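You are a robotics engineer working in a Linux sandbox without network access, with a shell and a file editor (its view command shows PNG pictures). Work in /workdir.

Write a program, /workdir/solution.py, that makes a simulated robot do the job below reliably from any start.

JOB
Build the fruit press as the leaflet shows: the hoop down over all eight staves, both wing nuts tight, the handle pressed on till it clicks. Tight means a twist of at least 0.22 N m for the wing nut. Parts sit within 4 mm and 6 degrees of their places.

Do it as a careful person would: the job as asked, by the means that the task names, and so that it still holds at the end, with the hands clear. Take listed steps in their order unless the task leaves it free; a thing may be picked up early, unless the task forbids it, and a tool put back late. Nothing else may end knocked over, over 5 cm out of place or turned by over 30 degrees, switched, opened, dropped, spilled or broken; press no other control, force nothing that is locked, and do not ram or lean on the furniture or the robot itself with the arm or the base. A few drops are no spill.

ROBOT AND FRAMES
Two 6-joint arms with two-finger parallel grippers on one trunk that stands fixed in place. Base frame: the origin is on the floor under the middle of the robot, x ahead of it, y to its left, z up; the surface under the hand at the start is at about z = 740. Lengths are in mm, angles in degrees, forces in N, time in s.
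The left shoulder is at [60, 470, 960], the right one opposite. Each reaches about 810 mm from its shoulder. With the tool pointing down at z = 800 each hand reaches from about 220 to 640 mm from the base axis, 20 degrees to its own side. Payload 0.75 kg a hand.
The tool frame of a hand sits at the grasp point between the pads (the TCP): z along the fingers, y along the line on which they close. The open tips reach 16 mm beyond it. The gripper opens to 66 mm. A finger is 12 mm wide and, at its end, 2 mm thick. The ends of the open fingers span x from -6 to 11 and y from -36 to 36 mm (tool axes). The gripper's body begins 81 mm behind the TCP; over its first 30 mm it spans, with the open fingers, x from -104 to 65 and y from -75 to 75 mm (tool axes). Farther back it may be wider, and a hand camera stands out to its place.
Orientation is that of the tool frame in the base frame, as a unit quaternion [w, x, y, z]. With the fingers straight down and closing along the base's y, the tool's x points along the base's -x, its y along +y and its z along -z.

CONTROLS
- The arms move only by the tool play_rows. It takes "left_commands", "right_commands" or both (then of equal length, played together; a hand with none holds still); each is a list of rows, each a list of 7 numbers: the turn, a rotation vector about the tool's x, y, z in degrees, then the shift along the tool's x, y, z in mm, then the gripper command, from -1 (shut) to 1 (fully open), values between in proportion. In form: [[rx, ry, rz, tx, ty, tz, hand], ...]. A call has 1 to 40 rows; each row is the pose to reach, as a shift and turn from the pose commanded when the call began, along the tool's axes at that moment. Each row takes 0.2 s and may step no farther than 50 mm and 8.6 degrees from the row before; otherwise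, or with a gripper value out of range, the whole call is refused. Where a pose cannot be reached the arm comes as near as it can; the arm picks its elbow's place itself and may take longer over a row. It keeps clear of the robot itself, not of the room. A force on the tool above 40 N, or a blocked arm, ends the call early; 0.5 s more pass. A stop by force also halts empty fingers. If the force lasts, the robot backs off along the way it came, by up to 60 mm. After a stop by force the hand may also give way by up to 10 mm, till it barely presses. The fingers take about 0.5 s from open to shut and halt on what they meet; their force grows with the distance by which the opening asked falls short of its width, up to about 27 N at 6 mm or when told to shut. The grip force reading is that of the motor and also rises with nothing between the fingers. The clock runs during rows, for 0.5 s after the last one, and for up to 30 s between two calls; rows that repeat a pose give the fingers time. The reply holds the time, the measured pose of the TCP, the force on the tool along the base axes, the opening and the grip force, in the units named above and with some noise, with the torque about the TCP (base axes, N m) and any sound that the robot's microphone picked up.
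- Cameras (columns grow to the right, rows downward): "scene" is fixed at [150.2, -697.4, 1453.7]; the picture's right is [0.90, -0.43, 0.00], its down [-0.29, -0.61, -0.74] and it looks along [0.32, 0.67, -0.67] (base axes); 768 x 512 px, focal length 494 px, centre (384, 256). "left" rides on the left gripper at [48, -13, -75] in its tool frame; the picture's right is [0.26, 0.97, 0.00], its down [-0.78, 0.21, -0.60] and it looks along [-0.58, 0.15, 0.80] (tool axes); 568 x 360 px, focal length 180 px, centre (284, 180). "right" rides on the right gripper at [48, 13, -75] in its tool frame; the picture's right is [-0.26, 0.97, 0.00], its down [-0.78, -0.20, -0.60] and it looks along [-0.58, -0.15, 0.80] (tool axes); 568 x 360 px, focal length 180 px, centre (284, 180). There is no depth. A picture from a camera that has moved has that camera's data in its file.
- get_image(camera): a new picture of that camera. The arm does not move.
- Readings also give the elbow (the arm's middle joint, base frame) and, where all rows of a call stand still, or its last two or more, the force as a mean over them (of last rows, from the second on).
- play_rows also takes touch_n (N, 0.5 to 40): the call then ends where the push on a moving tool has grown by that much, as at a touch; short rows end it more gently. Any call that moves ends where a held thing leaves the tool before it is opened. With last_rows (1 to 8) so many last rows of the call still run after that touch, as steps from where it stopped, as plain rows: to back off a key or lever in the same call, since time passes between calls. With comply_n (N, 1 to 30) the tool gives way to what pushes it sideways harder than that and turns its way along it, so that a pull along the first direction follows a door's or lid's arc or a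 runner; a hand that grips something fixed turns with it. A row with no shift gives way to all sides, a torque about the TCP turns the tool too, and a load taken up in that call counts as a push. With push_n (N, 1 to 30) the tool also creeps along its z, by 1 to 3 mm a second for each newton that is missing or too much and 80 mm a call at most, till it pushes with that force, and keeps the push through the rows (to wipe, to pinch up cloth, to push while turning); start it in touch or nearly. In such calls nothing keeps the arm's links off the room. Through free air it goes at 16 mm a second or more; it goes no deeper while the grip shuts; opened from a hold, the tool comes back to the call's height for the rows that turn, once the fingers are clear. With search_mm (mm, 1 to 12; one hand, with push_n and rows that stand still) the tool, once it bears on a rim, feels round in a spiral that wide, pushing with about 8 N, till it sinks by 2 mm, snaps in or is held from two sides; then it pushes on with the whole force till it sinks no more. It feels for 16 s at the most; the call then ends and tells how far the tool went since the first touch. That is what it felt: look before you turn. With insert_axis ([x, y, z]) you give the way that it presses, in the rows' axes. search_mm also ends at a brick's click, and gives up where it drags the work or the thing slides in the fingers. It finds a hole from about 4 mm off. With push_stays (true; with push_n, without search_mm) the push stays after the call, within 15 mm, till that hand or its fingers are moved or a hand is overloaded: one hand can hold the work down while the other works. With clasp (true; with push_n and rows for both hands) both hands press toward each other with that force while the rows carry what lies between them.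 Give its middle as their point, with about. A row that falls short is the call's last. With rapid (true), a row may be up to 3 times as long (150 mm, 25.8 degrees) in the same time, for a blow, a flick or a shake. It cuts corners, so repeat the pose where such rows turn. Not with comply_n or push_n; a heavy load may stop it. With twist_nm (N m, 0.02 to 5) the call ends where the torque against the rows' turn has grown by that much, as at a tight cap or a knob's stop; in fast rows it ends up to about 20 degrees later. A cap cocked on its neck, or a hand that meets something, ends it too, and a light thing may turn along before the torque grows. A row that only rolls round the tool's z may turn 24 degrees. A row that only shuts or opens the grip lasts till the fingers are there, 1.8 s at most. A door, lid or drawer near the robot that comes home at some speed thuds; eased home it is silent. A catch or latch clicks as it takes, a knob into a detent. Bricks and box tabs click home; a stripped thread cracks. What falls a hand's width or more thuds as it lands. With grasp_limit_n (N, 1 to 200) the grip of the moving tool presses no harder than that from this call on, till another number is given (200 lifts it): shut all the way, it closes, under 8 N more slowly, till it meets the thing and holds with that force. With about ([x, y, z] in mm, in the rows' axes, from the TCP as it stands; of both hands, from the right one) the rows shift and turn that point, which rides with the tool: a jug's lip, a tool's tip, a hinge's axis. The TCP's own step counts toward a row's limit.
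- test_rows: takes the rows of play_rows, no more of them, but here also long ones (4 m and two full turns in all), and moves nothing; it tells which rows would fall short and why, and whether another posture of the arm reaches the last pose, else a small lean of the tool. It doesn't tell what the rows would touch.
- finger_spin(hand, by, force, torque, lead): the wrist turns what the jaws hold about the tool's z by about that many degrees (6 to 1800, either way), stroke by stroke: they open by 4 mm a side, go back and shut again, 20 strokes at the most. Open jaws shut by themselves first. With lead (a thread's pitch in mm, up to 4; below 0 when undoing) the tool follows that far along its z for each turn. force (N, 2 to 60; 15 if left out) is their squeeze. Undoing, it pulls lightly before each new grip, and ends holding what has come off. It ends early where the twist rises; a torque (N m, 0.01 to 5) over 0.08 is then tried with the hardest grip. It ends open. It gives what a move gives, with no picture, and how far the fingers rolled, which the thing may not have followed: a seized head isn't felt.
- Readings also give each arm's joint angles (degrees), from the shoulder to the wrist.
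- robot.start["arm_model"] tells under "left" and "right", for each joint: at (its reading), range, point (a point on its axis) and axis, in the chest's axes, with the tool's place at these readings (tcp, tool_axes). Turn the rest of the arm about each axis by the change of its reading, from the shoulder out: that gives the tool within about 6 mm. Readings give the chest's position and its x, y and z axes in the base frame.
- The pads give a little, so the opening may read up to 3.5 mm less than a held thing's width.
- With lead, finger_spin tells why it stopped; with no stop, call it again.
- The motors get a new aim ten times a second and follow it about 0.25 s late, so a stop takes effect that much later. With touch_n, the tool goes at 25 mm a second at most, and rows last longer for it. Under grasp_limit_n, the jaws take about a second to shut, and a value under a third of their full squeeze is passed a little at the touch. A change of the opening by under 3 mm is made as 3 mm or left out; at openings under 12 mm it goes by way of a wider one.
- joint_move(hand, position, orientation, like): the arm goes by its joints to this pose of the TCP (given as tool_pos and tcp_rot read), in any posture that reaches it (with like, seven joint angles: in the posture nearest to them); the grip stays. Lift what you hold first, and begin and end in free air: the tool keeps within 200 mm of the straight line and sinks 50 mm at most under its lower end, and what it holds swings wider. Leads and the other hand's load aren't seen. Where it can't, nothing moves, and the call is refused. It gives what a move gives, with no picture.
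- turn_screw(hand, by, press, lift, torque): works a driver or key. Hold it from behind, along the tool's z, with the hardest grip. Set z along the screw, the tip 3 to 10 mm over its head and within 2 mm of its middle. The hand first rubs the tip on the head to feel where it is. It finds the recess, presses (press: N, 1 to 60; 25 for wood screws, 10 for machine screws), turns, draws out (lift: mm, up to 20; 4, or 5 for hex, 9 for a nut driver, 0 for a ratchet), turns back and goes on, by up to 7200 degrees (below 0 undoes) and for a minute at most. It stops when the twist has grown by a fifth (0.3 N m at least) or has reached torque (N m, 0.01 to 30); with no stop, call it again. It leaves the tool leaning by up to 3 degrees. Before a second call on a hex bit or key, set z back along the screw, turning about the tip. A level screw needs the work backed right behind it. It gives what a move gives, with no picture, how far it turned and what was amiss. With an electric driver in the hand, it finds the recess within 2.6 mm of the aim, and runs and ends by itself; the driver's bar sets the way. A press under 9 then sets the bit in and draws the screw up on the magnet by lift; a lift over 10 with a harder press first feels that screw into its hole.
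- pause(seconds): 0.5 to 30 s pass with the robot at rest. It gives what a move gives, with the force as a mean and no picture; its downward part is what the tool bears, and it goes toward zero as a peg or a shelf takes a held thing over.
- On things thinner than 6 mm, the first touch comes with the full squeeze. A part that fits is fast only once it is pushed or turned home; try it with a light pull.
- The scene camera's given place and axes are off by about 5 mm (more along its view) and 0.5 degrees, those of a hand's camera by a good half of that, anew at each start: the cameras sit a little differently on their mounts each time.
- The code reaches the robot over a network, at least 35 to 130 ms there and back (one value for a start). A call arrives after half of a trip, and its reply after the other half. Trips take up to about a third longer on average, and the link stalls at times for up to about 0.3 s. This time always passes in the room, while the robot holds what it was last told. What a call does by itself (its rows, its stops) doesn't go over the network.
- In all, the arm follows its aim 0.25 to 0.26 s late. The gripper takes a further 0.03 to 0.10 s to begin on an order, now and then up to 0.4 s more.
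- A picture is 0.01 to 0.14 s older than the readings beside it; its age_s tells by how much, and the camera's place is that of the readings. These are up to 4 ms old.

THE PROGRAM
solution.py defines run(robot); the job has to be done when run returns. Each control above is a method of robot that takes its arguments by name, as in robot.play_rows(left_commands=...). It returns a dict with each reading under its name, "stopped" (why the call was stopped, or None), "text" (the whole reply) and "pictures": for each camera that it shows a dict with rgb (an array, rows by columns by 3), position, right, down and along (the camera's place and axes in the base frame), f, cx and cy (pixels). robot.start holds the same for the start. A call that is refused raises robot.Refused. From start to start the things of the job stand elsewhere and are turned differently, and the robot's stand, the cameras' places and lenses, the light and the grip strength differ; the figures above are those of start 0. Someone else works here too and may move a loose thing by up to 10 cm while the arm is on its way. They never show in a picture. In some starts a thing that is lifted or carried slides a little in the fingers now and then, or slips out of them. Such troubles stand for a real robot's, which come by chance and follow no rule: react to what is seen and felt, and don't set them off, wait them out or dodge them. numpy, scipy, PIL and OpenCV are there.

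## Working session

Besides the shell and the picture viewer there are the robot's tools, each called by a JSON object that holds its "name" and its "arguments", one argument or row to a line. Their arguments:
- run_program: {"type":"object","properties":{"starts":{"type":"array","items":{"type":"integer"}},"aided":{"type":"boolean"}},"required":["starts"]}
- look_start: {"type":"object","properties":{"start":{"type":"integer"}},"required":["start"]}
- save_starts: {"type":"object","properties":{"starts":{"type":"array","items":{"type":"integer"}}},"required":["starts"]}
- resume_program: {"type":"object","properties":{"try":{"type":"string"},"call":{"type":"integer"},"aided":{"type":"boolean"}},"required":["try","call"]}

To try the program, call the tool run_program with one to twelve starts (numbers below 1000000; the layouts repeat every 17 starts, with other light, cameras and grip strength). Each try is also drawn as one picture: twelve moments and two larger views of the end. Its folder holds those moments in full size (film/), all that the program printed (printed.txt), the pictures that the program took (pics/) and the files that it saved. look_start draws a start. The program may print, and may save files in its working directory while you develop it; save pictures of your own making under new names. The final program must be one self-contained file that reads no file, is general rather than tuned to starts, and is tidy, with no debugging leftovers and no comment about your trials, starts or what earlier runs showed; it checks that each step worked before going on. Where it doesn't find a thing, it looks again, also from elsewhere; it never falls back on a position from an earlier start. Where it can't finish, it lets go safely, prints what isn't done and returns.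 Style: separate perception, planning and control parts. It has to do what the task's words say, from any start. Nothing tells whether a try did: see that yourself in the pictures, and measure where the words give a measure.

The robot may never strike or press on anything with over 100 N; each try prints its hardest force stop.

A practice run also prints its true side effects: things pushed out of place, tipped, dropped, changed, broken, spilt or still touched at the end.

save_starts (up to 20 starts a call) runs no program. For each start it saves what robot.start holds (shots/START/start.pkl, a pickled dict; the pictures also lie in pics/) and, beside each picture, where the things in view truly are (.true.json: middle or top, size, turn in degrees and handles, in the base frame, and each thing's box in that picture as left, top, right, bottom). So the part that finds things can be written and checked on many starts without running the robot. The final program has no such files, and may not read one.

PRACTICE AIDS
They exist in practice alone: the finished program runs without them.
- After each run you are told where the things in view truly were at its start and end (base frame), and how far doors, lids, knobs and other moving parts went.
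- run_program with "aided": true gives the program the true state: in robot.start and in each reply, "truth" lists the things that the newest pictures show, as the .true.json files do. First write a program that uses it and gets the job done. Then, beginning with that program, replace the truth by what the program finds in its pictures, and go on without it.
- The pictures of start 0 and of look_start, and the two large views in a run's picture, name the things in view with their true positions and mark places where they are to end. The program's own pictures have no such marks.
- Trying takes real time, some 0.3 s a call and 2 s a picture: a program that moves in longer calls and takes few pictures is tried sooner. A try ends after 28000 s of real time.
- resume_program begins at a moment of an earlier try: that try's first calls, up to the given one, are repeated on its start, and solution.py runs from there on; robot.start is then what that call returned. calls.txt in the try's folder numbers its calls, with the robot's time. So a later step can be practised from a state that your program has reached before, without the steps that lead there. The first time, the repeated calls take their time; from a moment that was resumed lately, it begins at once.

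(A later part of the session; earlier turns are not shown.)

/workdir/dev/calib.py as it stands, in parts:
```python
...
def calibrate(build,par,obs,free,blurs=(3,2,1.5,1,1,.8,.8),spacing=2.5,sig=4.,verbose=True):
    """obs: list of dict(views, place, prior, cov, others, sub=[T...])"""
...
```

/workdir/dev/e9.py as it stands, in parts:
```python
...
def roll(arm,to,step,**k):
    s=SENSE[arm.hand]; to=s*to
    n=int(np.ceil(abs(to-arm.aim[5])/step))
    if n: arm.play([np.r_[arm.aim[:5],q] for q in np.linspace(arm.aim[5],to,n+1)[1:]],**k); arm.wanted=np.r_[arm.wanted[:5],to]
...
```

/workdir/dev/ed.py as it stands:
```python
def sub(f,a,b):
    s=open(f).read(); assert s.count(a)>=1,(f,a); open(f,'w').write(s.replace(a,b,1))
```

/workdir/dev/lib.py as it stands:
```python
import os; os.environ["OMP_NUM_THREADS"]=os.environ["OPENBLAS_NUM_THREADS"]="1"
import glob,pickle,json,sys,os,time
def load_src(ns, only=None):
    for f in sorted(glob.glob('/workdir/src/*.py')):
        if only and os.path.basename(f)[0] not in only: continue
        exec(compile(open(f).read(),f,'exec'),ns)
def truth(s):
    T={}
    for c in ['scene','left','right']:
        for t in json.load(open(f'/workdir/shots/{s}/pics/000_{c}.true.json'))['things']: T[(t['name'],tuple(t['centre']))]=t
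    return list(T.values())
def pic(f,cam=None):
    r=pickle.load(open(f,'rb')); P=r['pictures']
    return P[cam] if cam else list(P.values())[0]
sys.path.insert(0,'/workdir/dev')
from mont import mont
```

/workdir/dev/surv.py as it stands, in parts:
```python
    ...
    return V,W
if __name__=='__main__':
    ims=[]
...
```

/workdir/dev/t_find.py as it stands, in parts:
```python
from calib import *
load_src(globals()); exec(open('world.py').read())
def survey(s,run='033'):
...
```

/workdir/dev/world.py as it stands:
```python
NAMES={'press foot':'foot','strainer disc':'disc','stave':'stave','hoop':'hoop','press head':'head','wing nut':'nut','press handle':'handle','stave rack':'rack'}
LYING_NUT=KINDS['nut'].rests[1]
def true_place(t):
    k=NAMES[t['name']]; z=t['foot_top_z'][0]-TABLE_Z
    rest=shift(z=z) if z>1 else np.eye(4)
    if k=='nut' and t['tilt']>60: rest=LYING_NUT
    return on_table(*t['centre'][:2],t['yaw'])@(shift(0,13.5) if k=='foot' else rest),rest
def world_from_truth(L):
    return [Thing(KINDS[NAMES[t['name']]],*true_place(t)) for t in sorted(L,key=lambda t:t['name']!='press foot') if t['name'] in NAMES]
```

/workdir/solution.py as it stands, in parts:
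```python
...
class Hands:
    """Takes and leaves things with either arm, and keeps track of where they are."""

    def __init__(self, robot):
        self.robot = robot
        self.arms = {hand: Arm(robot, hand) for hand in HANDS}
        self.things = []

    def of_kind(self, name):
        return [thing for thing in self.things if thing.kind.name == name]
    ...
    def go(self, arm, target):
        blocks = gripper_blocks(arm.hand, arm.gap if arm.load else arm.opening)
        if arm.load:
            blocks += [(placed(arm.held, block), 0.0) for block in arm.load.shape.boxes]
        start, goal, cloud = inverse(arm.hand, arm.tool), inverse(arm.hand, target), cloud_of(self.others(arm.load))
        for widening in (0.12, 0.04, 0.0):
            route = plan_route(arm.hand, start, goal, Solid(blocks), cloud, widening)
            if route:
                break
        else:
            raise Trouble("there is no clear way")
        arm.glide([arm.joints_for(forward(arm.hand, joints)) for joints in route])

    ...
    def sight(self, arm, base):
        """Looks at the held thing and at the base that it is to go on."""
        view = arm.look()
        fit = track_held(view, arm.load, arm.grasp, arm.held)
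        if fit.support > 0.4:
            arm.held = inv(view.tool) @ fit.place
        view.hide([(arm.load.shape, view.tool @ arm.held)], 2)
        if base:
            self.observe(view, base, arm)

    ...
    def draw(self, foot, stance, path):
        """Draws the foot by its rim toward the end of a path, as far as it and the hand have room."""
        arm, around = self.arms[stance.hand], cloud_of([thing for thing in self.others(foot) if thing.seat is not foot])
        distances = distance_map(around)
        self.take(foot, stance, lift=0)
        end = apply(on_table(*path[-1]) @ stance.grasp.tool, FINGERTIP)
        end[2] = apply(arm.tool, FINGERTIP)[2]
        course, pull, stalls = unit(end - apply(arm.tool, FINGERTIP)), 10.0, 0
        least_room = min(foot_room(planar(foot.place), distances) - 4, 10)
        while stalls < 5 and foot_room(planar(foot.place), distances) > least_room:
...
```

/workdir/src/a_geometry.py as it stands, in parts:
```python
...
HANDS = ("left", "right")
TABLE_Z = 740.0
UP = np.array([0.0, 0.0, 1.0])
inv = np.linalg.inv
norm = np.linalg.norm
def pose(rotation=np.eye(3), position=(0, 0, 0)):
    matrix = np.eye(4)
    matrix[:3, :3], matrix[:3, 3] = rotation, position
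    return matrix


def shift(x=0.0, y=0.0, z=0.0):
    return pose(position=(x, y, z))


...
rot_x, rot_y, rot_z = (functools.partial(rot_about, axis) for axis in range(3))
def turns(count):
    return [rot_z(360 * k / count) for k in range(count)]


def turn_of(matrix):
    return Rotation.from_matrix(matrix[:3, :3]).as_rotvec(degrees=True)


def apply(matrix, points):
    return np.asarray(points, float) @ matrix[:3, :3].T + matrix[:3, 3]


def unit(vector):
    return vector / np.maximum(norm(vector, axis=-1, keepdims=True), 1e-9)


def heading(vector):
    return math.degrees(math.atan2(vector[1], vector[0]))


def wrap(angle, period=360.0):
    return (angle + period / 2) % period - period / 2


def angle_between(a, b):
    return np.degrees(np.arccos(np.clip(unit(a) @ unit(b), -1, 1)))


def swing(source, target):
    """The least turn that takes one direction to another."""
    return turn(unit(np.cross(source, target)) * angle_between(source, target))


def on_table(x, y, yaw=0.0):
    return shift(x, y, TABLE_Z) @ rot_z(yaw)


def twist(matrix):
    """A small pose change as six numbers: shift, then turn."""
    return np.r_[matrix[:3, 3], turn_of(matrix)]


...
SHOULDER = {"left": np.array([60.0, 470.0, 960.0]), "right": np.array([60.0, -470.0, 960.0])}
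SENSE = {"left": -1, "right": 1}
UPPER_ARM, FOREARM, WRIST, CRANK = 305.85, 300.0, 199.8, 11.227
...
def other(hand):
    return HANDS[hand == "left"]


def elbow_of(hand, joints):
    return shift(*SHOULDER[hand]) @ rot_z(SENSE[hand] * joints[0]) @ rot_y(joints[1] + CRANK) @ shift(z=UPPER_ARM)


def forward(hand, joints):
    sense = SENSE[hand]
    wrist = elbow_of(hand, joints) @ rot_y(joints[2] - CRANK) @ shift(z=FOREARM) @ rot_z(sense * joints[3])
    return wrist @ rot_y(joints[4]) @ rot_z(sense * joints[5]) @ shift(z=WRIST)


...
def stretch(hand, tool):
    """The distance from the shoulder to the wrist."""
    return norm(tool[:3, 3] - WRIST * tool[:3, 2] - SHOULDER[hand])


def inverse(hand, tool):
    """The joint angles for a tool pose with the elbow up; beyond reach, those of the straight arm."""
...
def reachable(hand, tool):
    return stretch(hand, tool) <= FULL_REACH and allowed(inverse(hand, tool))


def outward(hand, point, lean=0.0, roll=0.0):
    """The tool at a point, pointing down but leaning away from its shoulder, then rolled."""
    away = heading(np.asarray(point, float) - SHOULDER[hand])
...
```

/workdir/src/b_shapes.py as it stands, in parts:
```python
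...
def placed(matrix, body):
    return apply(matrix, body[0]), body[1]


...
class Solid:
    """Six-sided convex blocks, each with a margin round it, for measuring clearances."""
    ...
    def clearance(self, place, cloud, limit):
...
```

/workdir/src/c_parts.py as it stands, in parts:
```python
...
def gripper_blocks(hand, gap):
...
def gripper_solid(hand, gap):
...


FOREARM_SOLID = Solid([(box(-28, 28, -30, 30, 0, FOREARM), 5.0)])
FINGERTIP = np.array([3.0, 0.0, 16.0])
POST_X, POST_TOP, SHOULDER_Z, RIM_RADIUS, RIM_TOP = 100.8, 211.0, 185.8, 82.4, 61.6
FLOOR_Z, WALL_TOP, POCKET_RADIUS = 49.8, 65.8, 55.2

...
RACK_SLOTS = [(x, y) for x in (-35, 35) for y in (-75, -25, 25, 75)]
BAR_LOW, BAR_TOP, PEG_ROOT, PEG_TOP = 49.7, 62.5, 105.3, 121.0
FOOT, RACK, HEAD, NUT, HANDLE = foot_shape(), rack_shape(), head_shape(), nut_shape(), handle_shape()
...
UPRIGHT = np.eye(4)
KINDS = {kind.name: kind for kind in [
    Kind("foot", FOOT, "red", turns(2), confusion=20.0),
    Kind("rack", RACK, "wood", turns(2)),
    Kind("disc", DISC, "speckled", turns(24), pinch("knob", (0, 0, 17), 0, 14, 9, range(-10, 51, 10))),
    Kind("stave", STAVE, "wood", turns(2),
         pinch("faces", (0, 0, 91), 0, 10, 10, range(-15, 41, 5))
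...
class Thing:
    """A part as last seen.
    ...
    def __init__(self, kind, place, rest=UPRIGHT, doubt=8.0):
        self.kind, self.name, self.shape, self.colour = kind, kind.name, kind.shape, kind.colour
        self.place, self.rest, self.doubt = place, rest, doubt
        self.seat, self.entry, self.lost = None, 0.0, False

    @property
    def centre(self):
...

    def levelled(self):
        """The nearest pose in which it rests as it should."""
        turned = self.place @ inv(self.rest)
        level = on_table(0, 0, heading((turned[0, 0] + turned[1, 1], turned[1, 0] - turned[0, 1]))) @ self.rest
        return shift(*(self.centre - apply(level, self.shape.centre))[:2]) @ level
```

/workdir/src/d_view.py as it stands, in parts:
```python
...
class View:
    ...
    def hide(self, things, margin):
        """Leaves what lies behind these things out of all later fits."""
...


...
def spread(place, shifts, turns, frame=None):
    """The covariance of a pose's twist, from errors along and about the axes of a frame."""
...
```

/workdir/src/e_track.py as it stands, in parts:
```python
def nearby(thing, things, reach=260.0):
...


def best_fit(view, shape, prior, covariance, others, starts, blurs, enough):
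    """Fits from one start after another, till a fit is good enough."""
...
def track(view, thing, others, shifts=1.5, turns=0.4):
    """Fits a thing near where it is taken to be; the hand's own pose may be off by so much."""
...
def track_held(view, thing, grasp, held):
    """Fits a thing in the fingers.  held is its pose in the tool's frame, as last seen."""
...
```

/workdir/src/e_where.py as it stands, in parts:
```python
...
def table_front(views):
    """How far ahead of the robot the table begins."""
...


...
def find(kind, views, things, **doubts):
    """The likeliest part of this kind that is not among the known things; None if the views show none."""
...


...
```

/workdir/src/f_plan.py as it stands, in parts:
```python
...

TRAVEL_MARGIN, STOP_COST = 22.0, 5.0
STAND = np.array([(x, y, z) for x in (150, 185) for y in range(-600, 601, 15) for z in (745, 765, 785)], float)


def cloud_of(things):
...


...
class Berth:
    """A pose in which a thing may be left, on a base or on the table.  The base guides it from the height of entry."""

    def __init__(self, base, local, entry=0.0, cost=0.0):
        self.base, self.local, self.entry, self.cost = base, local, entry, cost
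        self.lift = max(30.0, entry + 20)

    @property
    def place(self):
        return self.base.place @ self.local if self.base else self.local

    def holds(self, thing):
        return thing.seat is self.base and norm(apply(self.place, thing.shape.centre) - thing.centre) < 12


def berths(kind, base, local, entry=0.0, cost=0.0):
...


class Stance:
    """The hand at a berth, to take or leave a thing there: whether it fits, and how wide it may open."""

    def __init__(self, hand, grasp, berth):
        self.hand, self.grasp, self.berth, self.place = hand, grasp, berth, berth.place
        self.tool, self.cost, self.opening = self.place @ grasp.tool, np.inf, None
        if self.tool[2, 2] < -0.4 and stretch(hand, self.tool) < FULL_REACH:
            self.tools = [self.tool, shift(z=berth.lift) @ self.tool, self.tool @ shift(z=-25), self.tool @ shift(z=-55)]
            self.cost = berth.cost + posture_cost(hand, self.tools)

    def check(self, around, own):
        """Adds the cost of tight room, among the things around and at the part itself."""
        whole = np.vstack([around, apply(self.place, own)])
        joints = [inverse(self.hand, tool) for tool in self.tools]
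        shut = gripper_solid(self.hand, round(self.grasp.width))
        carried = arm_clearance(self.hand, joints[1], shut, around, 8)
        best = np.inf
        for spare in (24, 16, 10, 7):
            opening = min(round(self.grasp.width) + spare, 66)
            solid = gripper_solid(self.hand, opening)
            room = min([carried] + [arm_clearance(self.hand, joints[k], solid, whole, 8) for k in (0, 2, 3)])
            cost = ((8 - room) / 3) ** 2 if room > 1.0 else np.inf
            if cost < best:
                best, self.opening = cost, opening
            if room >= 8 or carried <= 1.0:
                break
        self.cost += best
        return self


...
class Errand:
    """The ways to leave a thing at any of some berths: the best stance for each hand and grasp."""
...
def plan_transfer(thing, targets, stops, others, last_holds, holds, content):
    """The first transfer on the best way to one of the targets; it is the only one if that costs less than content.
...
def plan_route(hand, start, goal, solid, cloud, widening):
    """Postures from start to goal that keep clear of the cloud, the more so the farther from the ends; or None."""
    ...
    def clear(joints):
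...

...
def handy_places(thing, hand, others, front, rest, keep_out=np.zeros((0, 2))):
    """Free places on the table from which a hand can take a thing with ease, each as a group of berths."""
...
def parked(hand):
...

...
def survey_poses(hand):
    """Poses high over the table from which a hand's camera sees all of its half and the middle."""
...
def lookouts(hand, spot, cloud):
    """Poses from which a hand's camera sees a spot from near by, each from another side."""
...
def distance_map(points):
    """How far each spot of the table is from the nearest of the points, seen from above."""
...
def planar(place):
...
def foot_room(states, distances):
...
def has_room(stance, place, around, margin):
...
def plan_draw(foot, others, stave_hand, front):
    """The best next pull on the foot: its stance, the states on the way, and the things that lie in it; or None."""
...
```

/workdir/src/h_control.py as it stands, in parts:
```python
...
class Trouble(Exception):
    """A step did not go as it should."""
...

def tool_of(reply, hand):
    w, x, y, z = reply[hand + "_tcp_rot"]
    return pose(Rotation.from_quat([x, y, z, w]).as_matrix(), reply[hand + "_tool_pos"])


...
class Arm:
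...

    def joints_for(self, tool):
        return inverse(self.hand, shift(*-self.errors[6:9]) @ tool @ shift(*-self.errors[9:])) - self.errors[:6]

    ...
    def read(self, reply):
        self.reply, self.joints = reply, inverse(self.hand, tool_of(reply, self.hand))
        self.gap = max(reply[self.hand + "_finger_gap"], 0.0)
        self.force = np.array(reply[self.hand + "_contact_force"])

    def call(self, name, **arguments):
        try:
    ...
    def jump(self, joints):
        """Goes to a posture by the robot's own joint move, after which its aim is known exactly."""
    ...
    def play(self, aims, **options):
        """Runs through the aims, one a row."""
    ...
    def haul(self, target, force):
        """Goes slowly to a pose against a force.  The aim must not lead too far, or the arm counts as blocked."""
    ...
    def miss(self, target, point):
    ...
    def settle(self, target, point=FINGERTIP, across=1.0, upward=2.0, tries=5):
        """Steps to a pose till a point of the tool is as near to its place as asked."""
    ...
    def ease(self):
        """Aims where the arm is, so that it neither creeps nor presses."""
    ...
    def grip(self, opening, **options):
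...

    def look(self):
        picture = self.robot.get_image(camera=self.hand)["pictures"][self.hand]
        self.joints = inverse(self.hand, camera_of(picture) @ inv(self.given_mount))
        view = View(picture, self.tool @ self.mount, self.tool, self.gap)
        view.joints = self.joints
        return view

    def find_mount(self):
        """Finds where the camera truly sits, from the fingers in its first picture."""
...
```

```bash
cd /workdir && rm src/j_job.py.bak 2>/dev/null; cp src/j_job.py dev/old_j_job.txt; rm src/j_job.py
cat > src/i_hands.py <<'E'


class Hands:
    """Takes and leaves things with either arm, and keeps track of where they are."""

    def __init__(self, robot):
        self.arms = {hand: Arm(robot, hand) for hand in HANDS}
        self.things, self.front = [], 270.0

    def all(self, name):
        return [thing for thing in self.things if thing.name == name]

    def others(self, *things):
        return [item for item in self.things if item not in things]

    def riders(self, thing):
        """All that sits on a thing."""
        return [rider for item in self.things if item.seat is thing for rider in [item, *self.riders(item)]]

    def relocate(self, thing, place, doubt):
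        change = place @ inv(thing.place)
        for item in [thing, *self.riders(thing)]:
            item.place = change @ item.place
        thing.doubt = doubt

    def observe(self, view, thing, arm, **doubts):
        """Corrects a thing's place from a view, if that shows it."""
        fit = track(view, thing, nearby(thing, self.others(arm.load)), **doubts)
        shown = fit.support > 0.4 and fit.seen > 25
        if shown:
            self.relocate(thing, fit.place, 1.5)
        return shown

    def park(self, arm):
        if norm(twist(inv(arm.tool) @ parked(arm.hand))) > 40:
            self.go(arm, parked(arm.hand))

    def travel(self, arm, target):
        self.park(self.arms[other(arm.hand)])
        self.go(arm, target)

    def go(self, arm, target):
        blocks = gripper_blocks(arm.hand, arm.gap if arm.load else arm.opening)
        if arm.load:
            blocks += [(placed(arm.held, block), 0.0) for block in arm.load.shape.boxes]
        start, goal, cloud = inverse(arm.hand, arm.tool), inverse(arm.hand, target), cloud_of(self.others(arm.load))
        for widening in (0.12, 0.04, 0.0):
            route = plan_route(arm.hand, start, goal, Solid(blocks), cloud, widening)
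            if route:
                return arm.glide([arm.joints_for(forward(arm.hand, joints)) for joints in route])
        raise Trouble("there is no clear way")

    def views_from(self, hand, tools):
        for tool in tools:
            self.travel(self.arms[hand], tool)
            yield self.arms[hand].look()

    def survey(self):
        return [view for hand in HANDS for view in self.views_from(hand, survey_poses(hand))]

    def views_round(self, hand, spot):
        return self.views_from(hand, lookouts(hand, spot, cloud_of(self.others(self.arms[hand].load))))

    def search(self, kind, known, spot, views):
        """Looks for a part near a spot, then all over the table."""
        for hand in sorted(HANDS, key=lambda hand: norm(spot - SHOULDER[hand])):
            views += self.views_round(hand, spot)
            found = views and find(kind, views, known)
            if found:
                return found
        found = find(kind, views + self.survey(), known)
        if not found:
            raise Unfinished(f"the {kind.name} is nowhere to be seen")
        return found

    def refind(self, thing):
        spot = np.array([*thing.centre[:2], TABLE_Z + 0.6 * thing.shape.vertices[:, 2].max()])
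        found = self.search(thing.kind, self.others(thing, *self.riders(thing)), spot, [])
        same = min(thing.kind.symmetry, key=lambda same: norm(turn_of(inv(found.place @ same) @ thing.place)))
        self.relocate(thing, found.place @ same, 5.0)
        thing.rest, thing.seat, thing.entry, thing.lost = found.rest @ same, None, 0.0, False

    def grasp(self, thing, stance):
        """Goes to a thing, looks at it from near by, and shuts the fingers on it."""
        arm, grasp = self.arms[stance.hand], stance.grasp
        same = min(thing.kind.symmetry, key=lambda same: norm(turn_of(inv(thing.place @ same) @ stance.place)))
        thing.place, thing.rest = thing.place @ same, thing.rest @ same
        arm.opening = stance.opening
        self.travel(arm, thing.place @ grasp.tool @ shift(z=-55))
        for back in (55, 25):
            if back < 55:
                arm.settle(thing.place @ grasp.tool @ shift(z=-back), across=2.5, upward=5, tries=2)
            view = arm.look()
            if thing.seat:
                self.observe(view, thing.seat, arm)
            thing.lost = not self.observe(view, thing, arm)
            if thing.lost:
                raise Trouble(f"the {thing.name} is not where it was")
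        arm.settle(thing.place @ grasp.tool @ shift(z=-10), across=2.0, upward=4, tries=3)
        arm.settle(thing.place @ grasp.tool, across=1.5, upward=1.5)
        arm.ease()
        if not -4.5 < arm.grip(0) - grasp.width < 4:
            thing.doubt = 8.0
            arm.release(stance.opening)
            raise Trouble(f"the fingers did not get the {thing.name}")
        arm.load, arm.grasp, arm.held = thing, grasp, inv(arm.tool) @ thing.place

    def take(self, thing, stance):
        self.grasp(thing, stance)
        thing.seat, thing.entry = None, 0.0
        self.arms[stance.hand].lift(stance.berth.lift)

    def sight(self, arm, base):
        """Looks at the held thing and at the base that it is to go on."""
        view = arm.look()
        fit = track_held(view, arm.load, arm.grasp, arm.held)
        if fit.support > 0.4:
            arm.held = inv(view.tool) @ fit.place
        view.hide([(arm.load.shape, view.tool @ arm.held)], 2)
        return base is None or self.observe(view, base, arm)

    def enter(self, arm, berth):
        """Lowers the held thing till the base guides it, or tries again a little to one side."""
        lip = (0, 0, BAR_LOW if arm.load.name == "head" else 0)

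        def tool_at(height):
            return shift(*nudge, height) @ berth.place @ inv(arm.held)

        for nudge in ((0, 0), (0, 0), (1.2, 0), (-1.2, 0), (0, 1.2), (0, -1.2)):
            arm.settle(tool_at(berth.entry + 8), apply(arm.held, lip), across=1.5, upward=3, tries=4)
            self.sight(arm, berth.base)
            arm.settle(tool_at(berth.entry + 4), apply(arm.held, lip), across=0.9, upward=2.5, tries=4)
            arm.lower(tool_at(berth.entry + 4), min(berth.entry + 4, 10), apply(arm.held, lip))
            if not berth.entry:
                return
            self.sight(arm, berth.base)
            if (apply(arm.tool @ arm.held, lip) - apply(berth.place, lip))[2] < berth.entry - 2:
                return
            arm.ease()
        raise Trouble(f"the {arm.load.name} does not go in")

    def leave(self, stance):
        """Sets the held thing down at a berth, and lets go."""
        arm, berth = self.arms[stance.hand], stance.berth
        thing = arm.load
        self.travel(arm, shift(z=berth.lift) @ berth.place @ inv(arm.held))
        self.sight(arm, berth.base)
        self.enter(arm, berth)
        if berth.entry > 6:
            arm.step(shift(z=-3) @ berth.place @ inv(arm.held), gain=0, stride=4)
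        thing.put(berth.place, berth.base, berth.entry)
        arm.release(stance.opening)
        self.check(arm, thing)

    def check(self, arm, thing):
        """Makes sure by sight that a thing sits where it was left."""
        for view in itertools.chain([arm.look()], self.views_round(arm.hand, thing.centre)):
            if thing.seat:
                self.observe(view, thing.seat, arm)
            else:
                thing.doubt = 4.0
            fit = track(view, thing, nearby(thing, self.things), shifts=2.5, turns=2.0)
            if fit.support > 0.4 and not thing.seat:
                return self.relocate(thing, fit.place, 2.0)
            if fit.support > 0.4 and sits_alike(thing, fit.place):
                return None
        thing.lost = True
        raise Trouble(f"the {thing.name} does not sit as it should")

    def stops(self, thing):
        """Berths at which a thing may wait on its way, in groups."""
        if thing.name == "stave":
            free = [group for group in pockets(*self.all("foot")) + slots(*self.all("rack"))
                    if not any(group[0].holds(stave) for stave in self.all("stave"))]
            return free
        return [group for hand in HANDS for rest in thing.kind.rests
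                for group in handy_places(thing, hand, self.others(thing), self.front, rest)]

    def bring(self, thing, targets, last_holds=None):
        """Brings a thing to one of some berths, by way of stops where no one grasp serves both ends."""
        holds = {(hand, grasp): grasp.cost for hand in HANDS for grasp in thing.kind.grasps}
        last_holds, content = last_holds or holds, 14.0
        for _ in range(10):
            _, start, end = plan_transfer(thing, targets, lambda: self.stops(thing), self.others(thing),
                                          last_holds, holds, content)
            if not start:
                raise Unfinished(f"the {thing.name} is out of reach")
            try:
                self.take(thing, start)
                self.leave(end)
                if end.berth in targets:
                    return
                content += 15
            except Trouble as trouble:
                print(f"Trying again: {trouble}.")
                for costs in (holds, last_holds) * (not thing.lost):
                    for hand, grasp in costs:
                        costs[hand, grasp] += (hand == start.hand) * ((grasp is start.grasp) + (grasp.name == start.grasp.name))
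                self.recover()
        raise Unfinished(f"the {thing.name} could not be put in its place")

    def set_down(self, arm):
        """Frees a hand by leaving its thing at the nearest stop."""
        thing = arm.load
        thing.place = arm.tool @ arm.held
        errand = Errand(thing.kind, sum(self.stops(thing), []), cloud_of(self.others(thing)), {(arm.hand, arm.grasp): 0})
        if not errand.ends:
            raise Unfinished(f"there is no place for the {thing.name}")
        self.leave(errand.ends[0])

    def recover(self):
        """After trouble: empties the hands, draws them back, and finds what is lost."""
        for _ in range(3):
            try:
                for arm in self.arms.values():
                    if arm.load and arm.gap < arm.grasp.width - 6:
                        arm.load.place, arm.load.lost, arm.load = arm.tool @ arm.held, True, None
                    if norm(arm.tool[:3, 3] - parked(arm.hand)[:3, 3]) > 40:
                        arm.withdraw()
                    if arm.load:
                        self.set_down(arm)
                for thing in self.things:
                    if thing.lost:
                        self.refind(thing)
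                return
            except Trouble as trouble:
                print(f"Trying again: {trouble}.")
        raise Unfinished("the hands could not be freed")

    def draw(self, foot, stance, path):
        """Draws the foot by its rim toward the end of a path, as far as it and the hand have room."""
        arm, around = self.arms[stance.hand], cloud_of(self.others(foot))
        distances = distance_map(around)
        self.grasp(foot, stance)
        end = apply(on_table(*path[-1]) @ stance.grasp.tool, FINGERTIP)
        end[2] = apply(arm.tool, FINGERTIP)[2]
        course, pull, stalls = unit(end - apply(arm.tool, FINGERTIP)), 10.0, 0
        least_room = min(foot_room(planar(foot.place), distances) - 4, 10)
        while stalls < 5 and foot_room(planar(foot.place), distances) > least_room:
            here, tool = apply(arm.tool, FINGERTIP), foot.levelled() @ stance.grasp.tool
            way, length = unit((end - here) * (1, 1, 0)), min((end - here) @ course, 15)
            tool = shift(*np.r_[(here + way * length)[:2], end[2]] - apply(tool, FINGERTIP)) @ tool
            if length < 4 or not has_room(stance, tool @ inv(stance.grasp.tool), around, 2):
                break
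            try:
                arm.haul(tool, pull * way - np.clip(1.5 * (here[2] - end[2]), 0, 5) * UP)
            except Stopped:
                stalls = 5
            advance = (apply(arm.tool, FINGERTIP) - here) @ way
            pull += min(0.3 * (0.6 * length - advance), 35 - norm(arm.force))
            stalls += advance < 2
            self.relocate(foot, arm.tool @ arm.held, 3.0)
            self.observe(arm.look(), foot, arm, turns=2.0)
            arm.held = inv(arm.tool) @ foot.place
        arm.load = None
        arm.haul(arm.tool, np.zeros(3))
        arm.release(stance.opening)
        self.check(arm, foot)

    def straddle(self, arm, nut):
        """Turns the open hand back, then sets the half-shut fingers on either side of the nut's wings."""
        arm.grip(66)
        arm.roll(-75, 22)
        fit = track_spun(arm.look(), nut)
        nut.lost = fit.support < 0.4
        if nut.lost:
            raise Trouble("the nut is not on its post")
        nut.place = fit.place
        askew = wrap(heading((inv(arm.tool) @ nut.place)[:2, 0]), 180)
        if abs(askew) > 30:
            arm.roll(arm.rolled + askew, 22)
        level = swing(arm.tool[:3, 2], -UP) @ pose(arm.tool[:3, :3])
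        arm.settle(shift(*nut.place[:3, 3] + 24.5 * UP) @ level, (0, 0, 16), across=2, upward=2, tries=6)
        arm.grip(23)

    def screw(self, arm, nut, head):
        """Runs a nut down onto the bar in half turns and tightens it."""
        frictions = []
        for _ in range(24):
            self.straddle(arm, nut)
            try:
                arm.roll(150, 5.7, twist_nm=0.12)
                frictions.append(arm.torque)
                continue
            except Stopped:
                tight = np.median(frictions or [0.1]) + TIGHT
            while arm.torque < tight and arm.rolled < 165:
                arm.roll(arm.rolled + 2.5, 2.5)
            done = arm.torque >= tight
            arm.roll(arm.rolled - 14, 3.5)
            if done:
                arm.grip(66)
                nut.place = track_spun(arm.look(), nut).place
                arm.withdraw()
                if nut.place[2, 3] > head.place[2, 3] + BAR_TOP + 4:
                    raise Trouble("the nut is stuck above the bar")
                return
        raise Trouble("the nut does not come tight")


TIGHT = 0.33
E
cat > src/j_job.py <<'E'


# =============================================================================
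# The job's steps
# =============================================================================

class Job:
    """The steps of the leaflet, after those that bring the work within reach."""

    def __init__(self, robot):
        self.hands = Hands(robot)
        self.steps = [(self.find_parts, "finding the parts"), (self.lay_out_nuts, "laying out the nuts"),
                      (self.draw_foot, "drawing the foot near"), (self.fit_disc, "the strainer disc"),
                      (self.fit_staves, "the staves"), (self.fit_hoop, "the hoop"), (self.fit_head, "the head"),
                      (self.fit_nuts, "the wing nuts"), (self.fit_handle, "the handle")]

    def one(self, name):
        return self.hands.all(name)[0]

    def run(self):
        try:
            while self.steps:
                self.persist(self.steps[0][0])
                self.steps.pop(0)
            print("The press is built.")
        except Unfinished as reason:
            print(f"Stopped, because {reason}. Not done: {', '.join(name for _, name in self.steps)}.")
        for arm in self.hands.arms.values():
            try:
                self.hands.park(arm)
            except Trouble as trouble:
                print(f"The {arm.hand} hand stays where it is: {trouble}.")

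    def persist(self, step):
        for _ in range(4):
            try:
                return step()
            except Trouble as trouble:
                print(f"Trying again: {trouble}.")
                self.hands.recover()
        raise Unfinished("a step failed four times")

    def find_parts(self):
        hands, middle = self.hands, np.array([480.0, 0.0, TABLE_Z + 130])
        for arm in hands.arms.values():
            arm.find_mount()
            arm.jump(inverse(arm.hand, parked(arm.hand)))
        hands.things, views = [], hands.survey()
        for doubts in ({"shifts": 5.0, "turns": 3.0}, {}):
            foot = find(KINDS["foot"], views, [], **doubts)
            errors = foot and calibrate(views, foot)
        if not errors:
            raise Trouble("the foot is not seen well enough")
        for hand in HANDS:
            hands.arms[hand].errors = errors[hand]
        hands.things, hands.front = [foot], table_front(views)
        for name in ("rack", "head", "hoop", "handle", "nut", "nut", "disc"):
            thing = find(KINDS[name], views, hands.things) or hands.search(KINDS[name], hands.things, middle, views)
            hands.things.append(thing)
            for slot in slots(thing) if name == "rack" else ():
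                hands.things.append(Thing(KINDS["stave"], slot[0].place))
                hands.things[-1].put(slot[0].place, thing, slot[0].entry)
        for thing in hands.things:
            thing.doubt = 2.0 if thing.seat else 6.0

    def put_aside(self, thing, hand, path):
        """Stands a thing where the hand can take it, off the foot's path and the place where that will stand."""
        hands = self.hands
        keep_out = np.vstack([apply(on_table(*state), FOOT.cloud[::5])[:, :2] for state in path])
        hands.bring(thing, sum(handy_places(thing, hand, hands.others(thing), hands.front, UPRIGHT, keep_out), []))

    def lay_out_nuts(self):
        """Stands one nut up on either side, while things can still be handed across the middle of the table."""
        path = np.linspace(planar(self.one("foot").place)[:2], STATION[:2], 5)
        path = [(*spot, yaw) for spot in path for yaw in (0, 45, 90, 135)]
        for hand, nut in zip(HANDS, sorted(self.hands.all("nut"), key=lambda nut: -nut.centre[1])):
            self.put_aside(nut, hand, path)

    def draw_foot(self):
        hands, foot = self.hands, self.one("foot")
        for _ in range(10):
            plan = plan_draw(foot, hands.others(foot), nearest_hand(self.one("rack").centre), hands.front)
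            if not plan:
                return
            stance, path, in_the_way = plan
            for thing in in_the_way:
                self.put_aside(thing, nearest_hand(thing.centre), [*path, STATION])
            if not in_the_way:
                hands.draw(foot, stance, path)

    def fit_disc(self):
        disc = self.one("disc")
        self.hands.bring(disc, berths(disc.kind, self.one("foot"), shift(z=FLOOR_Z), WALL_TOP - FLOOR_Z))

    def fit_staves(self):
        """Fills every other pocket first, the far ones before the near ones."""
        hands, foot = self.hands, self.one("foot")
        shoulder = SHOULDER[nearest_hand(self.one("rack").centre)]
        ring, fitted = pockets(foot), []
        for k in sorted(range(8), key=lambda k: (k % 2, -norm(ring[k][0].place[:3, 3] - shoulder))):
            def effort(stave):
                holds = all_holds(stave.kind)
                cost = plan_transfer(stave, ring[k], list, hands.others(stave), holds, holds, np.inf)[0]
                return min(cost, 100) - norm(stave.centre - shoulder) / 40

            if not any(ring[k][0].holds(stave) for stave in hands.all("stave")):
                loose = [stave for stave in hands.all("stave") if stave.seat is not foot]
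                hands.bring(min(loose, key=effort), ring[k])

    def fit_hoop(self):
        foot = self.one("foot")
        self.hands.bring(self.one("hoop"), [Berth(foot, rot_z(22.5) @ same @ shift(z=HOOP_Z), 15) for same in turns(8)])

    def fit_head(self):
        head = self.one("head")
        self.hands.bring(head, berths(head.kind, self.one("foot"), shift(z=SHOULDER_Z - BAR_LOW), POST_TOP - SHOULDER_Z))

    def fit_nuts(self):
        hands, foot = self.hands, self.one("foot")
        upright = next(grasp for grasp in KINDS["nut"].grasps if grasp.lean == 0)
        for x in (POST_X, -POST_X):
            post = [Berth(foot, shift(x, 0, POST_TOP - 5) @ same, 5) for same in turns(18)]
            hand = nearest_hand(post[0].place[:3, 3])
            nut = min(hands.all("nut"), key=lambda nut: (not post[0].holds(nut), nut.seat is foot,
                                                         norm(nut.centre - SHOULDER[hand])))
            if not post[0].holds(nut):
                hands.bring(nut, post, {(hand, upright): 0.0})
            if not nut.fast:
                hands.travel(hands.arms[hand], outward(hand, nut.place[:3, 3] + 45 * UP, roll=-75))
                hands.screw(hands.arms[hand], nut, self.one("head"))
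                nut.fast = True

    def fit_handle(self):
        handle, head = self.one("handle"), self.one("head")
        self.hands.bring(handle, berths(handle.kind, head, shift(z=PEG_TOP - 8), 8))
        self.hands.press(handle)


def run(robot):
    Job(robot).run()
E
python3 - <<'E'
import sys; sys.path.insert(0,'dev')
from ed import sub
f='src/c_parts.py'
sub(f,'''        self.seat, self.entry, self.lost = None, 0.0, False
''','''        self.seat, self.entry, self.lost, self.fast = None, 0.0, False, False
''')
sub(f,'''    def levelled(self):''','''    def put(self, place, seat, entry):
        """Notes that it was left in this pose."""
        self.place, self.seat, self.entry, self.doubt = place, seat, entry, 1.5
        place = seat.levelled() @ inv(seat.place) @ place if seat else place
        self.rest = shift(*-place[:2, 3], -TABLE_Z) @ place

    def levelled(self):''')
sub(f,"FLOOR_Z, WALL_TOP, POCKET_RADIUS = 49.8, 65.8, 55.2","FLOOR_Z, WALL_TOP, POCKET_RADIUS, HOOP_Z = 49.8, 65.8, 55.2, 134.8")
f='src/e_track.py'
open(f,'a').write('''

def track_spun(view, nut):
    """Fits a nut on its post, whichever way it has been turned."""
    covariance = spread(nut.place, (3, 3, 2), (1, 1, 200), shift(*nut.centre))
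    starts = [nut.place @ rot_z(angle) for angle in (0, 30, -30, 60, -60, 90)]
    return best_fit(view, NUT, nut.place, covariance, (), starts, (7.0, 4.5, 2.8, 1.6, 0.9), 0.7)


def sits_alike(thing, place):
    """Whether a seen pose is the thing's noted one, within what a picture can tell."""
    askew = 0 if len(thing.kind.symmetry) > 4 or thing.name == "nut" else norm(turn_of(inv(thing.place) @ place))
    return (norm(apply(place, thing.shape.centre) - thing.centre) < 5
            and max(angle_between(place[:3, 2], thing.place[:3, 2]), askew) < 6)
''')
f='src/f_plan.py'
sub(f,'''class Stance:''','''def pockets(foot):
    return [berths(KINDS["stave"], foot, rot_z(-90) @ same @ shift(0, POCKET_RADIUS, FLOOR_Z), WALL_TOP - FLOOR_Z)
            for same in turns(8)]


def slots(rack):
    return [berths(KINDS["stave"], rack, shift(x, y, 11.5), 14.5) for x, y in RACK_SLOTS]


def all_holds(kind):
    return {(hand, grasp): grasp.cost for hand in HANDS for grasp in kind.grasps}


def nearest_hand(point):
    return min(HANDS, key=lambda hand: norm(point - SHOULDER[hand]))


class Stance:''')
sub(f,"TRAVEL_MARGIN, STOP_COST = 22.0, 5.0\n","TRAVEL_MARGIN, STOP_COST = 22.0, 5.0\nSTATION = (360.0, 0.0, 90.0)\n")
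sub('src/i_hands.py',"holds = {(hand, grasp): grasp.cost for hand in HANDS for grasp in thing.kind.grasps}","holds = all_holds(thing.kind)")
f='src/h_control.py'
sub(f,'''def tool_of(''','''class Unfinished(Exception):
    """The job cannot be carried on."""


def tool_of(''')
sub(f,'''        self.force = np.array(reply[self.hand + "_contact_force"])
''','''        self.force = np.array(reply[self.hand + "_contact_force"])
        self.torque = reply[self.hand + "_wrist_torque"][2]
''')
sub(f,'''    def joints_for(self''','''    @property
    def rolled(self):
        """The aim of the last joint, counted about the tool's z."""
        return SENSE[self.hand] * self.aim[5]

    def joints_for(self''')
sub(f,'''    def look(self):''','''    def roll(self, angle, stride, **options):
        """Turns the last joint alone."""
        count = math.ceil(abs(angle - self.rolled) / stride)
        self.play([np.r_[self.aim[:5], last] for last in np.linspace(self.aim[5], SENSE[self.hand] * angle, count + 1)[1:]],
                  **options)
        self.wanted = np.r_[self.wanted[:5], self.aim[5]]

    def lift(self, height):
        tool = self.tool
        for step in (8, 18):
            self.step(shift(z=step) @ tool, stride=6)
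        self.settle(shift(z=height) @ tool, across=8, upward=5, tries=3)

    def lower(self, tool, depth, point):
        """Goes down from a pose by small steps, till it is that much lower or meets something."""
        for sunk in np.linspace(0, depth, int(depth / 3.5) + 2)[1:]:
            self.step(shift(z=-sunk) @ tool, gain=0.5)
        target, stalls = shift(z=-depth) @ tool, 0
        while self.miss(target, point)[2] > 2.0 and stalls < 3:
            before = self.miss(target, point)[2]
            self.step(target, gain=0.5)
            stalls += before - self.miss(target, point)[2] < 0.7

    def release(self, opening):
        """Opens the fingers and draws them straight back."""
        self.ease()
        self.grip(opening)
        self.load, tool = None, self.tool
        self.step(tool @ shift(z=-22))
        self.step(tool @ shift(z=-55), stride=30)

    def withdraw(self):
        """Gets a little clear of the work: upward with a load, backward without."""
        self.ease()
        for length in (40, 20):
            tool = shift(z=length) @ self.tool if self.load else self.tool @ shift(z=-length)
            if reachable(self.hand, tool):
                return self.step(tool)
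        return None

    def look(self):''')
sub(f,"        view.joints = self.joints\n","        view.hand, view.joints = self.hand, self.joints\n")
E
cat > dev/dry.py <<'E'
"""Plan-only dry run: dry.py starts..."""
from calib import *
exec(open('world.py').read())
FRONT={0:216,1:216,2:222,3:202,4:262,5:262,6:212,7:266,8:222}
class DryArm:
    def __init__(s,robot,h): s.hand=h; s.tool=parked(h); s.load=None; s.opening=s.gap=66
    def joints_for(s,t): return inverse(s.hand,t)
    def glide(s,r): s.tool=forward(s.hand,r[-1])
    def withdraw(s): pass
Arm=DryArm
OUT=[]
def take(self,t,st):
    a=self.arms[st.hand]; a.opening=st.opening; t.place=st.place; self.travel(a,st.tools[3]); a.tool=st.tools[1]; a.load=t; a.grasp=st.grasp; a.held=inv(st.grasp.tool); a.gap=st.grasp.width; t.seat=None; self.c=st.cost
def leave(self,st):
    a=self.arms[st.hand]; t=a.load; self.travel(a,st.tools[1]); t.put(st.place,st.berth.base,st.berth.entry); a.load=None; a.tool=st.tools[3]; a.opening=st.opening
    OUT.append(f"{t.name[:4]}:{st.hand[0]}{st.grasp.name[0]}{st.grasp.lean}({self.c:.0f},{st.cost:.0f})"+('' if st.berth.base else f'@{t.centre[0]:.0f},{t.centre[1]:.0f}'))
def draw_(self,foot,st,path):
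    a=self.arms[st.hand]; a.opening=st.opening; self.travel(a,st.tools[3]); foot.place=on_table(*path[-1]+RNG.normal(size=3)*(4,4,4)); a.tool=foot.place@st.grasp.tool@shift(z=-55); OUT.append(f'draw:{st.hand[0]}{planar(foot.place).round().astype(int).tolist()}')
Hands.take,Hands.leave,Hands.draw=take,leave,draw_
def screw(self,a,n,h): OUT.append(f'screw{stretch(a.hand,a.tool):.0f}')
Hands.screw=screw; Hands.press=lambda *a:None
def world(s):
    W=world_from_truth(truth(s%17)); rack=[t for t in W if t.name=='rack'][0]; W=[t for t in W if t.name!='stave']
    for g in slots(rack): t=Thing(KINDS['stave'],g[0].place); t.put(g[0].place,rack,g[0].entry); W.append(t)
    return W
if __name__=='__main__':
  for s in map(int,sys.argv[1:]):
    RNG=np.random.default_rng(s); J=Job(None); J.hands.things=world(s); J.hands.front=FRONT.get(s%17,240); J.steps.pop(0); OUT.clear(); t0=time.time(); J.run()
    print(s,' '.join(OUT),round(time.time()-t0),flush=True)
E
cd dev; timeout 550 python3 dry.py 13
```

```text
Traceback (most recent call last):
  File "/workdir/dev/dry.py", line 28, in <module>
    RNG=np.random.default_rng(s); J=Job(None); J.hands.things=world(s); J.hands.front=FRONT.get(s%17,240); J.steps.pop(0); OUT.clear(); t0=time.time(); J.run()
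                                    ~~~^^^^^^
  File "/workdir/src/j_job.py", line 11, in __init__
    self.hands = Hands(robot)
                 ~~~~~^^^^^^^
  File "/workdir/src/i_hands.py", line 7, in __init__
    self.arms = {hand: Arm(robot, hand) for hand in HANDS}
                       ~~~^^^^^^^^^^^^^
  File "/workdir/src/h_control.py", line 42, in __init__
    self.read(robot.start)
              ^^^^^^^^^^^
AttributeError: 'NoneType' object has no attribute 'start'
```

```bash
cd /workdir/dev; sed -i "s/^from calib import \*/exec(open('calib.py').read())/" dry.py; timeout 550 python3 dry.py 13
```

```text
Stopped, because the handle is out of reach. Not done: the handle.
13 nut:lt-50(2,7)@395,360 nut:rt-45(5,3)@290,-165 disc:rk0(1,3)@515,-255 nut:rt0(0,2)@515,-480 draw:r[371, -98, -56] draw:r[367, 3, -64] disc:rk10(1,1) stav:le20(0,1) stav:lf15(0,0) stav:lf10(0,0) stav:le-10(1,1) stav:lf25(0,2) stav:lf20(0,1) stav:lf5(0,0) stav:lf0(0,0) hoop:rw0(0,0) head:rb20(1,1) nut:rt0(0,1) screw568 nut:lt0(0,0) screw514 55
```

```bash
cd /workdir/dev; cat > t_h.py <<'E'
__name__='x'; exec(open('dry.py').read())
W=world(13); t=[t for t in W if t.name=='handle'][0]; around=cloud_of([w for w in W if w is not t])
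for g in t.kind.grasps:
    for b in berths(t.kind,None,t.place):
        s=Stance('left',g,b)
        if stretch('left',s.tool)<610: print(g.name,g.lean,stretch('left',s.tool),s.cost,s.cost<np.inf and s.check(around,t.shape.cloud).cost)
print(t.place)
E
python3 t_h.py; grep -a "handle" ../runs/032_start13/printed.txt | head -3
```

```text
hub 40 605.9090990324395 inf False
hub 50 585.176430810703 inf False
bar 30 599.4697548076975 inf False
bar 40 573.705288329942 1.7402421886819486 inf
bar 50 553.3174449356691 3.4105581540234877 inf
bar -40 569.9779735032797 1.6638628180298287 inf
bar -30 594.959015406873 inf False
[[  0.03   1.     0.   743.  ]
 [ -1.     0.03   0.   227.  ]
 [  0.     0.     1.   740.  ]
 [  0.     0.     0.     1.  ]]
870 transfer handle left bar 40 12.5 38 38
<run_path>.Trouble: the handle is not where it was
```

```bash
cd /workdir/dev; cat > t_h.py <<'E'
__name__='x'; exec(open('dry.py').read())
W=[w for w in world(13) if w.name!='stave']; t=[t for t in W if t.name=='handle'][0]; W[0].place=on_table(367,3,-64); around=cloud_of([w for w in W if w is not t])
for g in t.kind.grasps:
    for b in berths(t.kind,None,t.place):
        s=Stance('left',g,b)
        if s.cost<np.inf:
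            j=inverse('left',s.tool); sol=gripper_solid('left',24)
            print(g.name,g.lean,s.cost,s.check(around,t.shape.cloud).cost,[(sol.clearance(T,around,8),sol.clearance(T,apply(t.place,t.shape.cloud),8)) for T in s.tools[:1]], FOREARM_SOLID.clearance(elbow_of('left',j)@rot_y(j[2]-CRANK),around,8))
J=Job(None); J.hands.things=W
for g in J.hands.stops(t)[:10]:
    print(planar(g[0].place), [round(Errand(t.kind,g,around,{('left',q):0}).ends[0].cost,1) if Errand(t.kind,g,around,{('left',q):0}).ends else None for q in t.kind.grasps if q.lean==40])
E
python3 t_h.py
```

```text
bar 40 1.7402421886819486 2.8068997227839265 [(4.9016265869140625, 4.656802177429199)] 8.0
bar 50 3.4105581540234877 inf [(-8.30215835571289, 4.5686798095703125)] 8.0
bar -40 1.6638628180298287 inf [(-2.3780517578125, 4.779499053955078)] 8.0
[ 515.    375.   -101.79] [None, None, None]
[515.   375.   -66.79] [np.float64(5.0), np.float64(4.9), np.float64(4.1)]
[ 515.    375.   -136.79] [np.float64(5.0), np.float64(4.9), np.float64(4.1)]
[515.   375.   -31.79] [np.float64(5.6), np.float64(5.9), np.float64(5.7)]
[ 515.    375.   -171.79] [np.float64(5.6), np.float64(5.9), np.float64(5.7)]
[515.   450.   -92.52] [None, None, None]
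[515.   450.   -57.52] [np.float64(5.2), np.float64(5.1), np.float64(3.7)]
[ 515.    450.   -127.52] [np.float64(5.2), np.float64(5.1), np.float64(3.7)]
[515.   450.   -22.52] [np.float64(5.8), np.float64(5.8), np.float64(5.9)]
[ 515.    450.   -162.52] [np.float64(5.8), np.float64(5.8), np.float64(5.9)]
```

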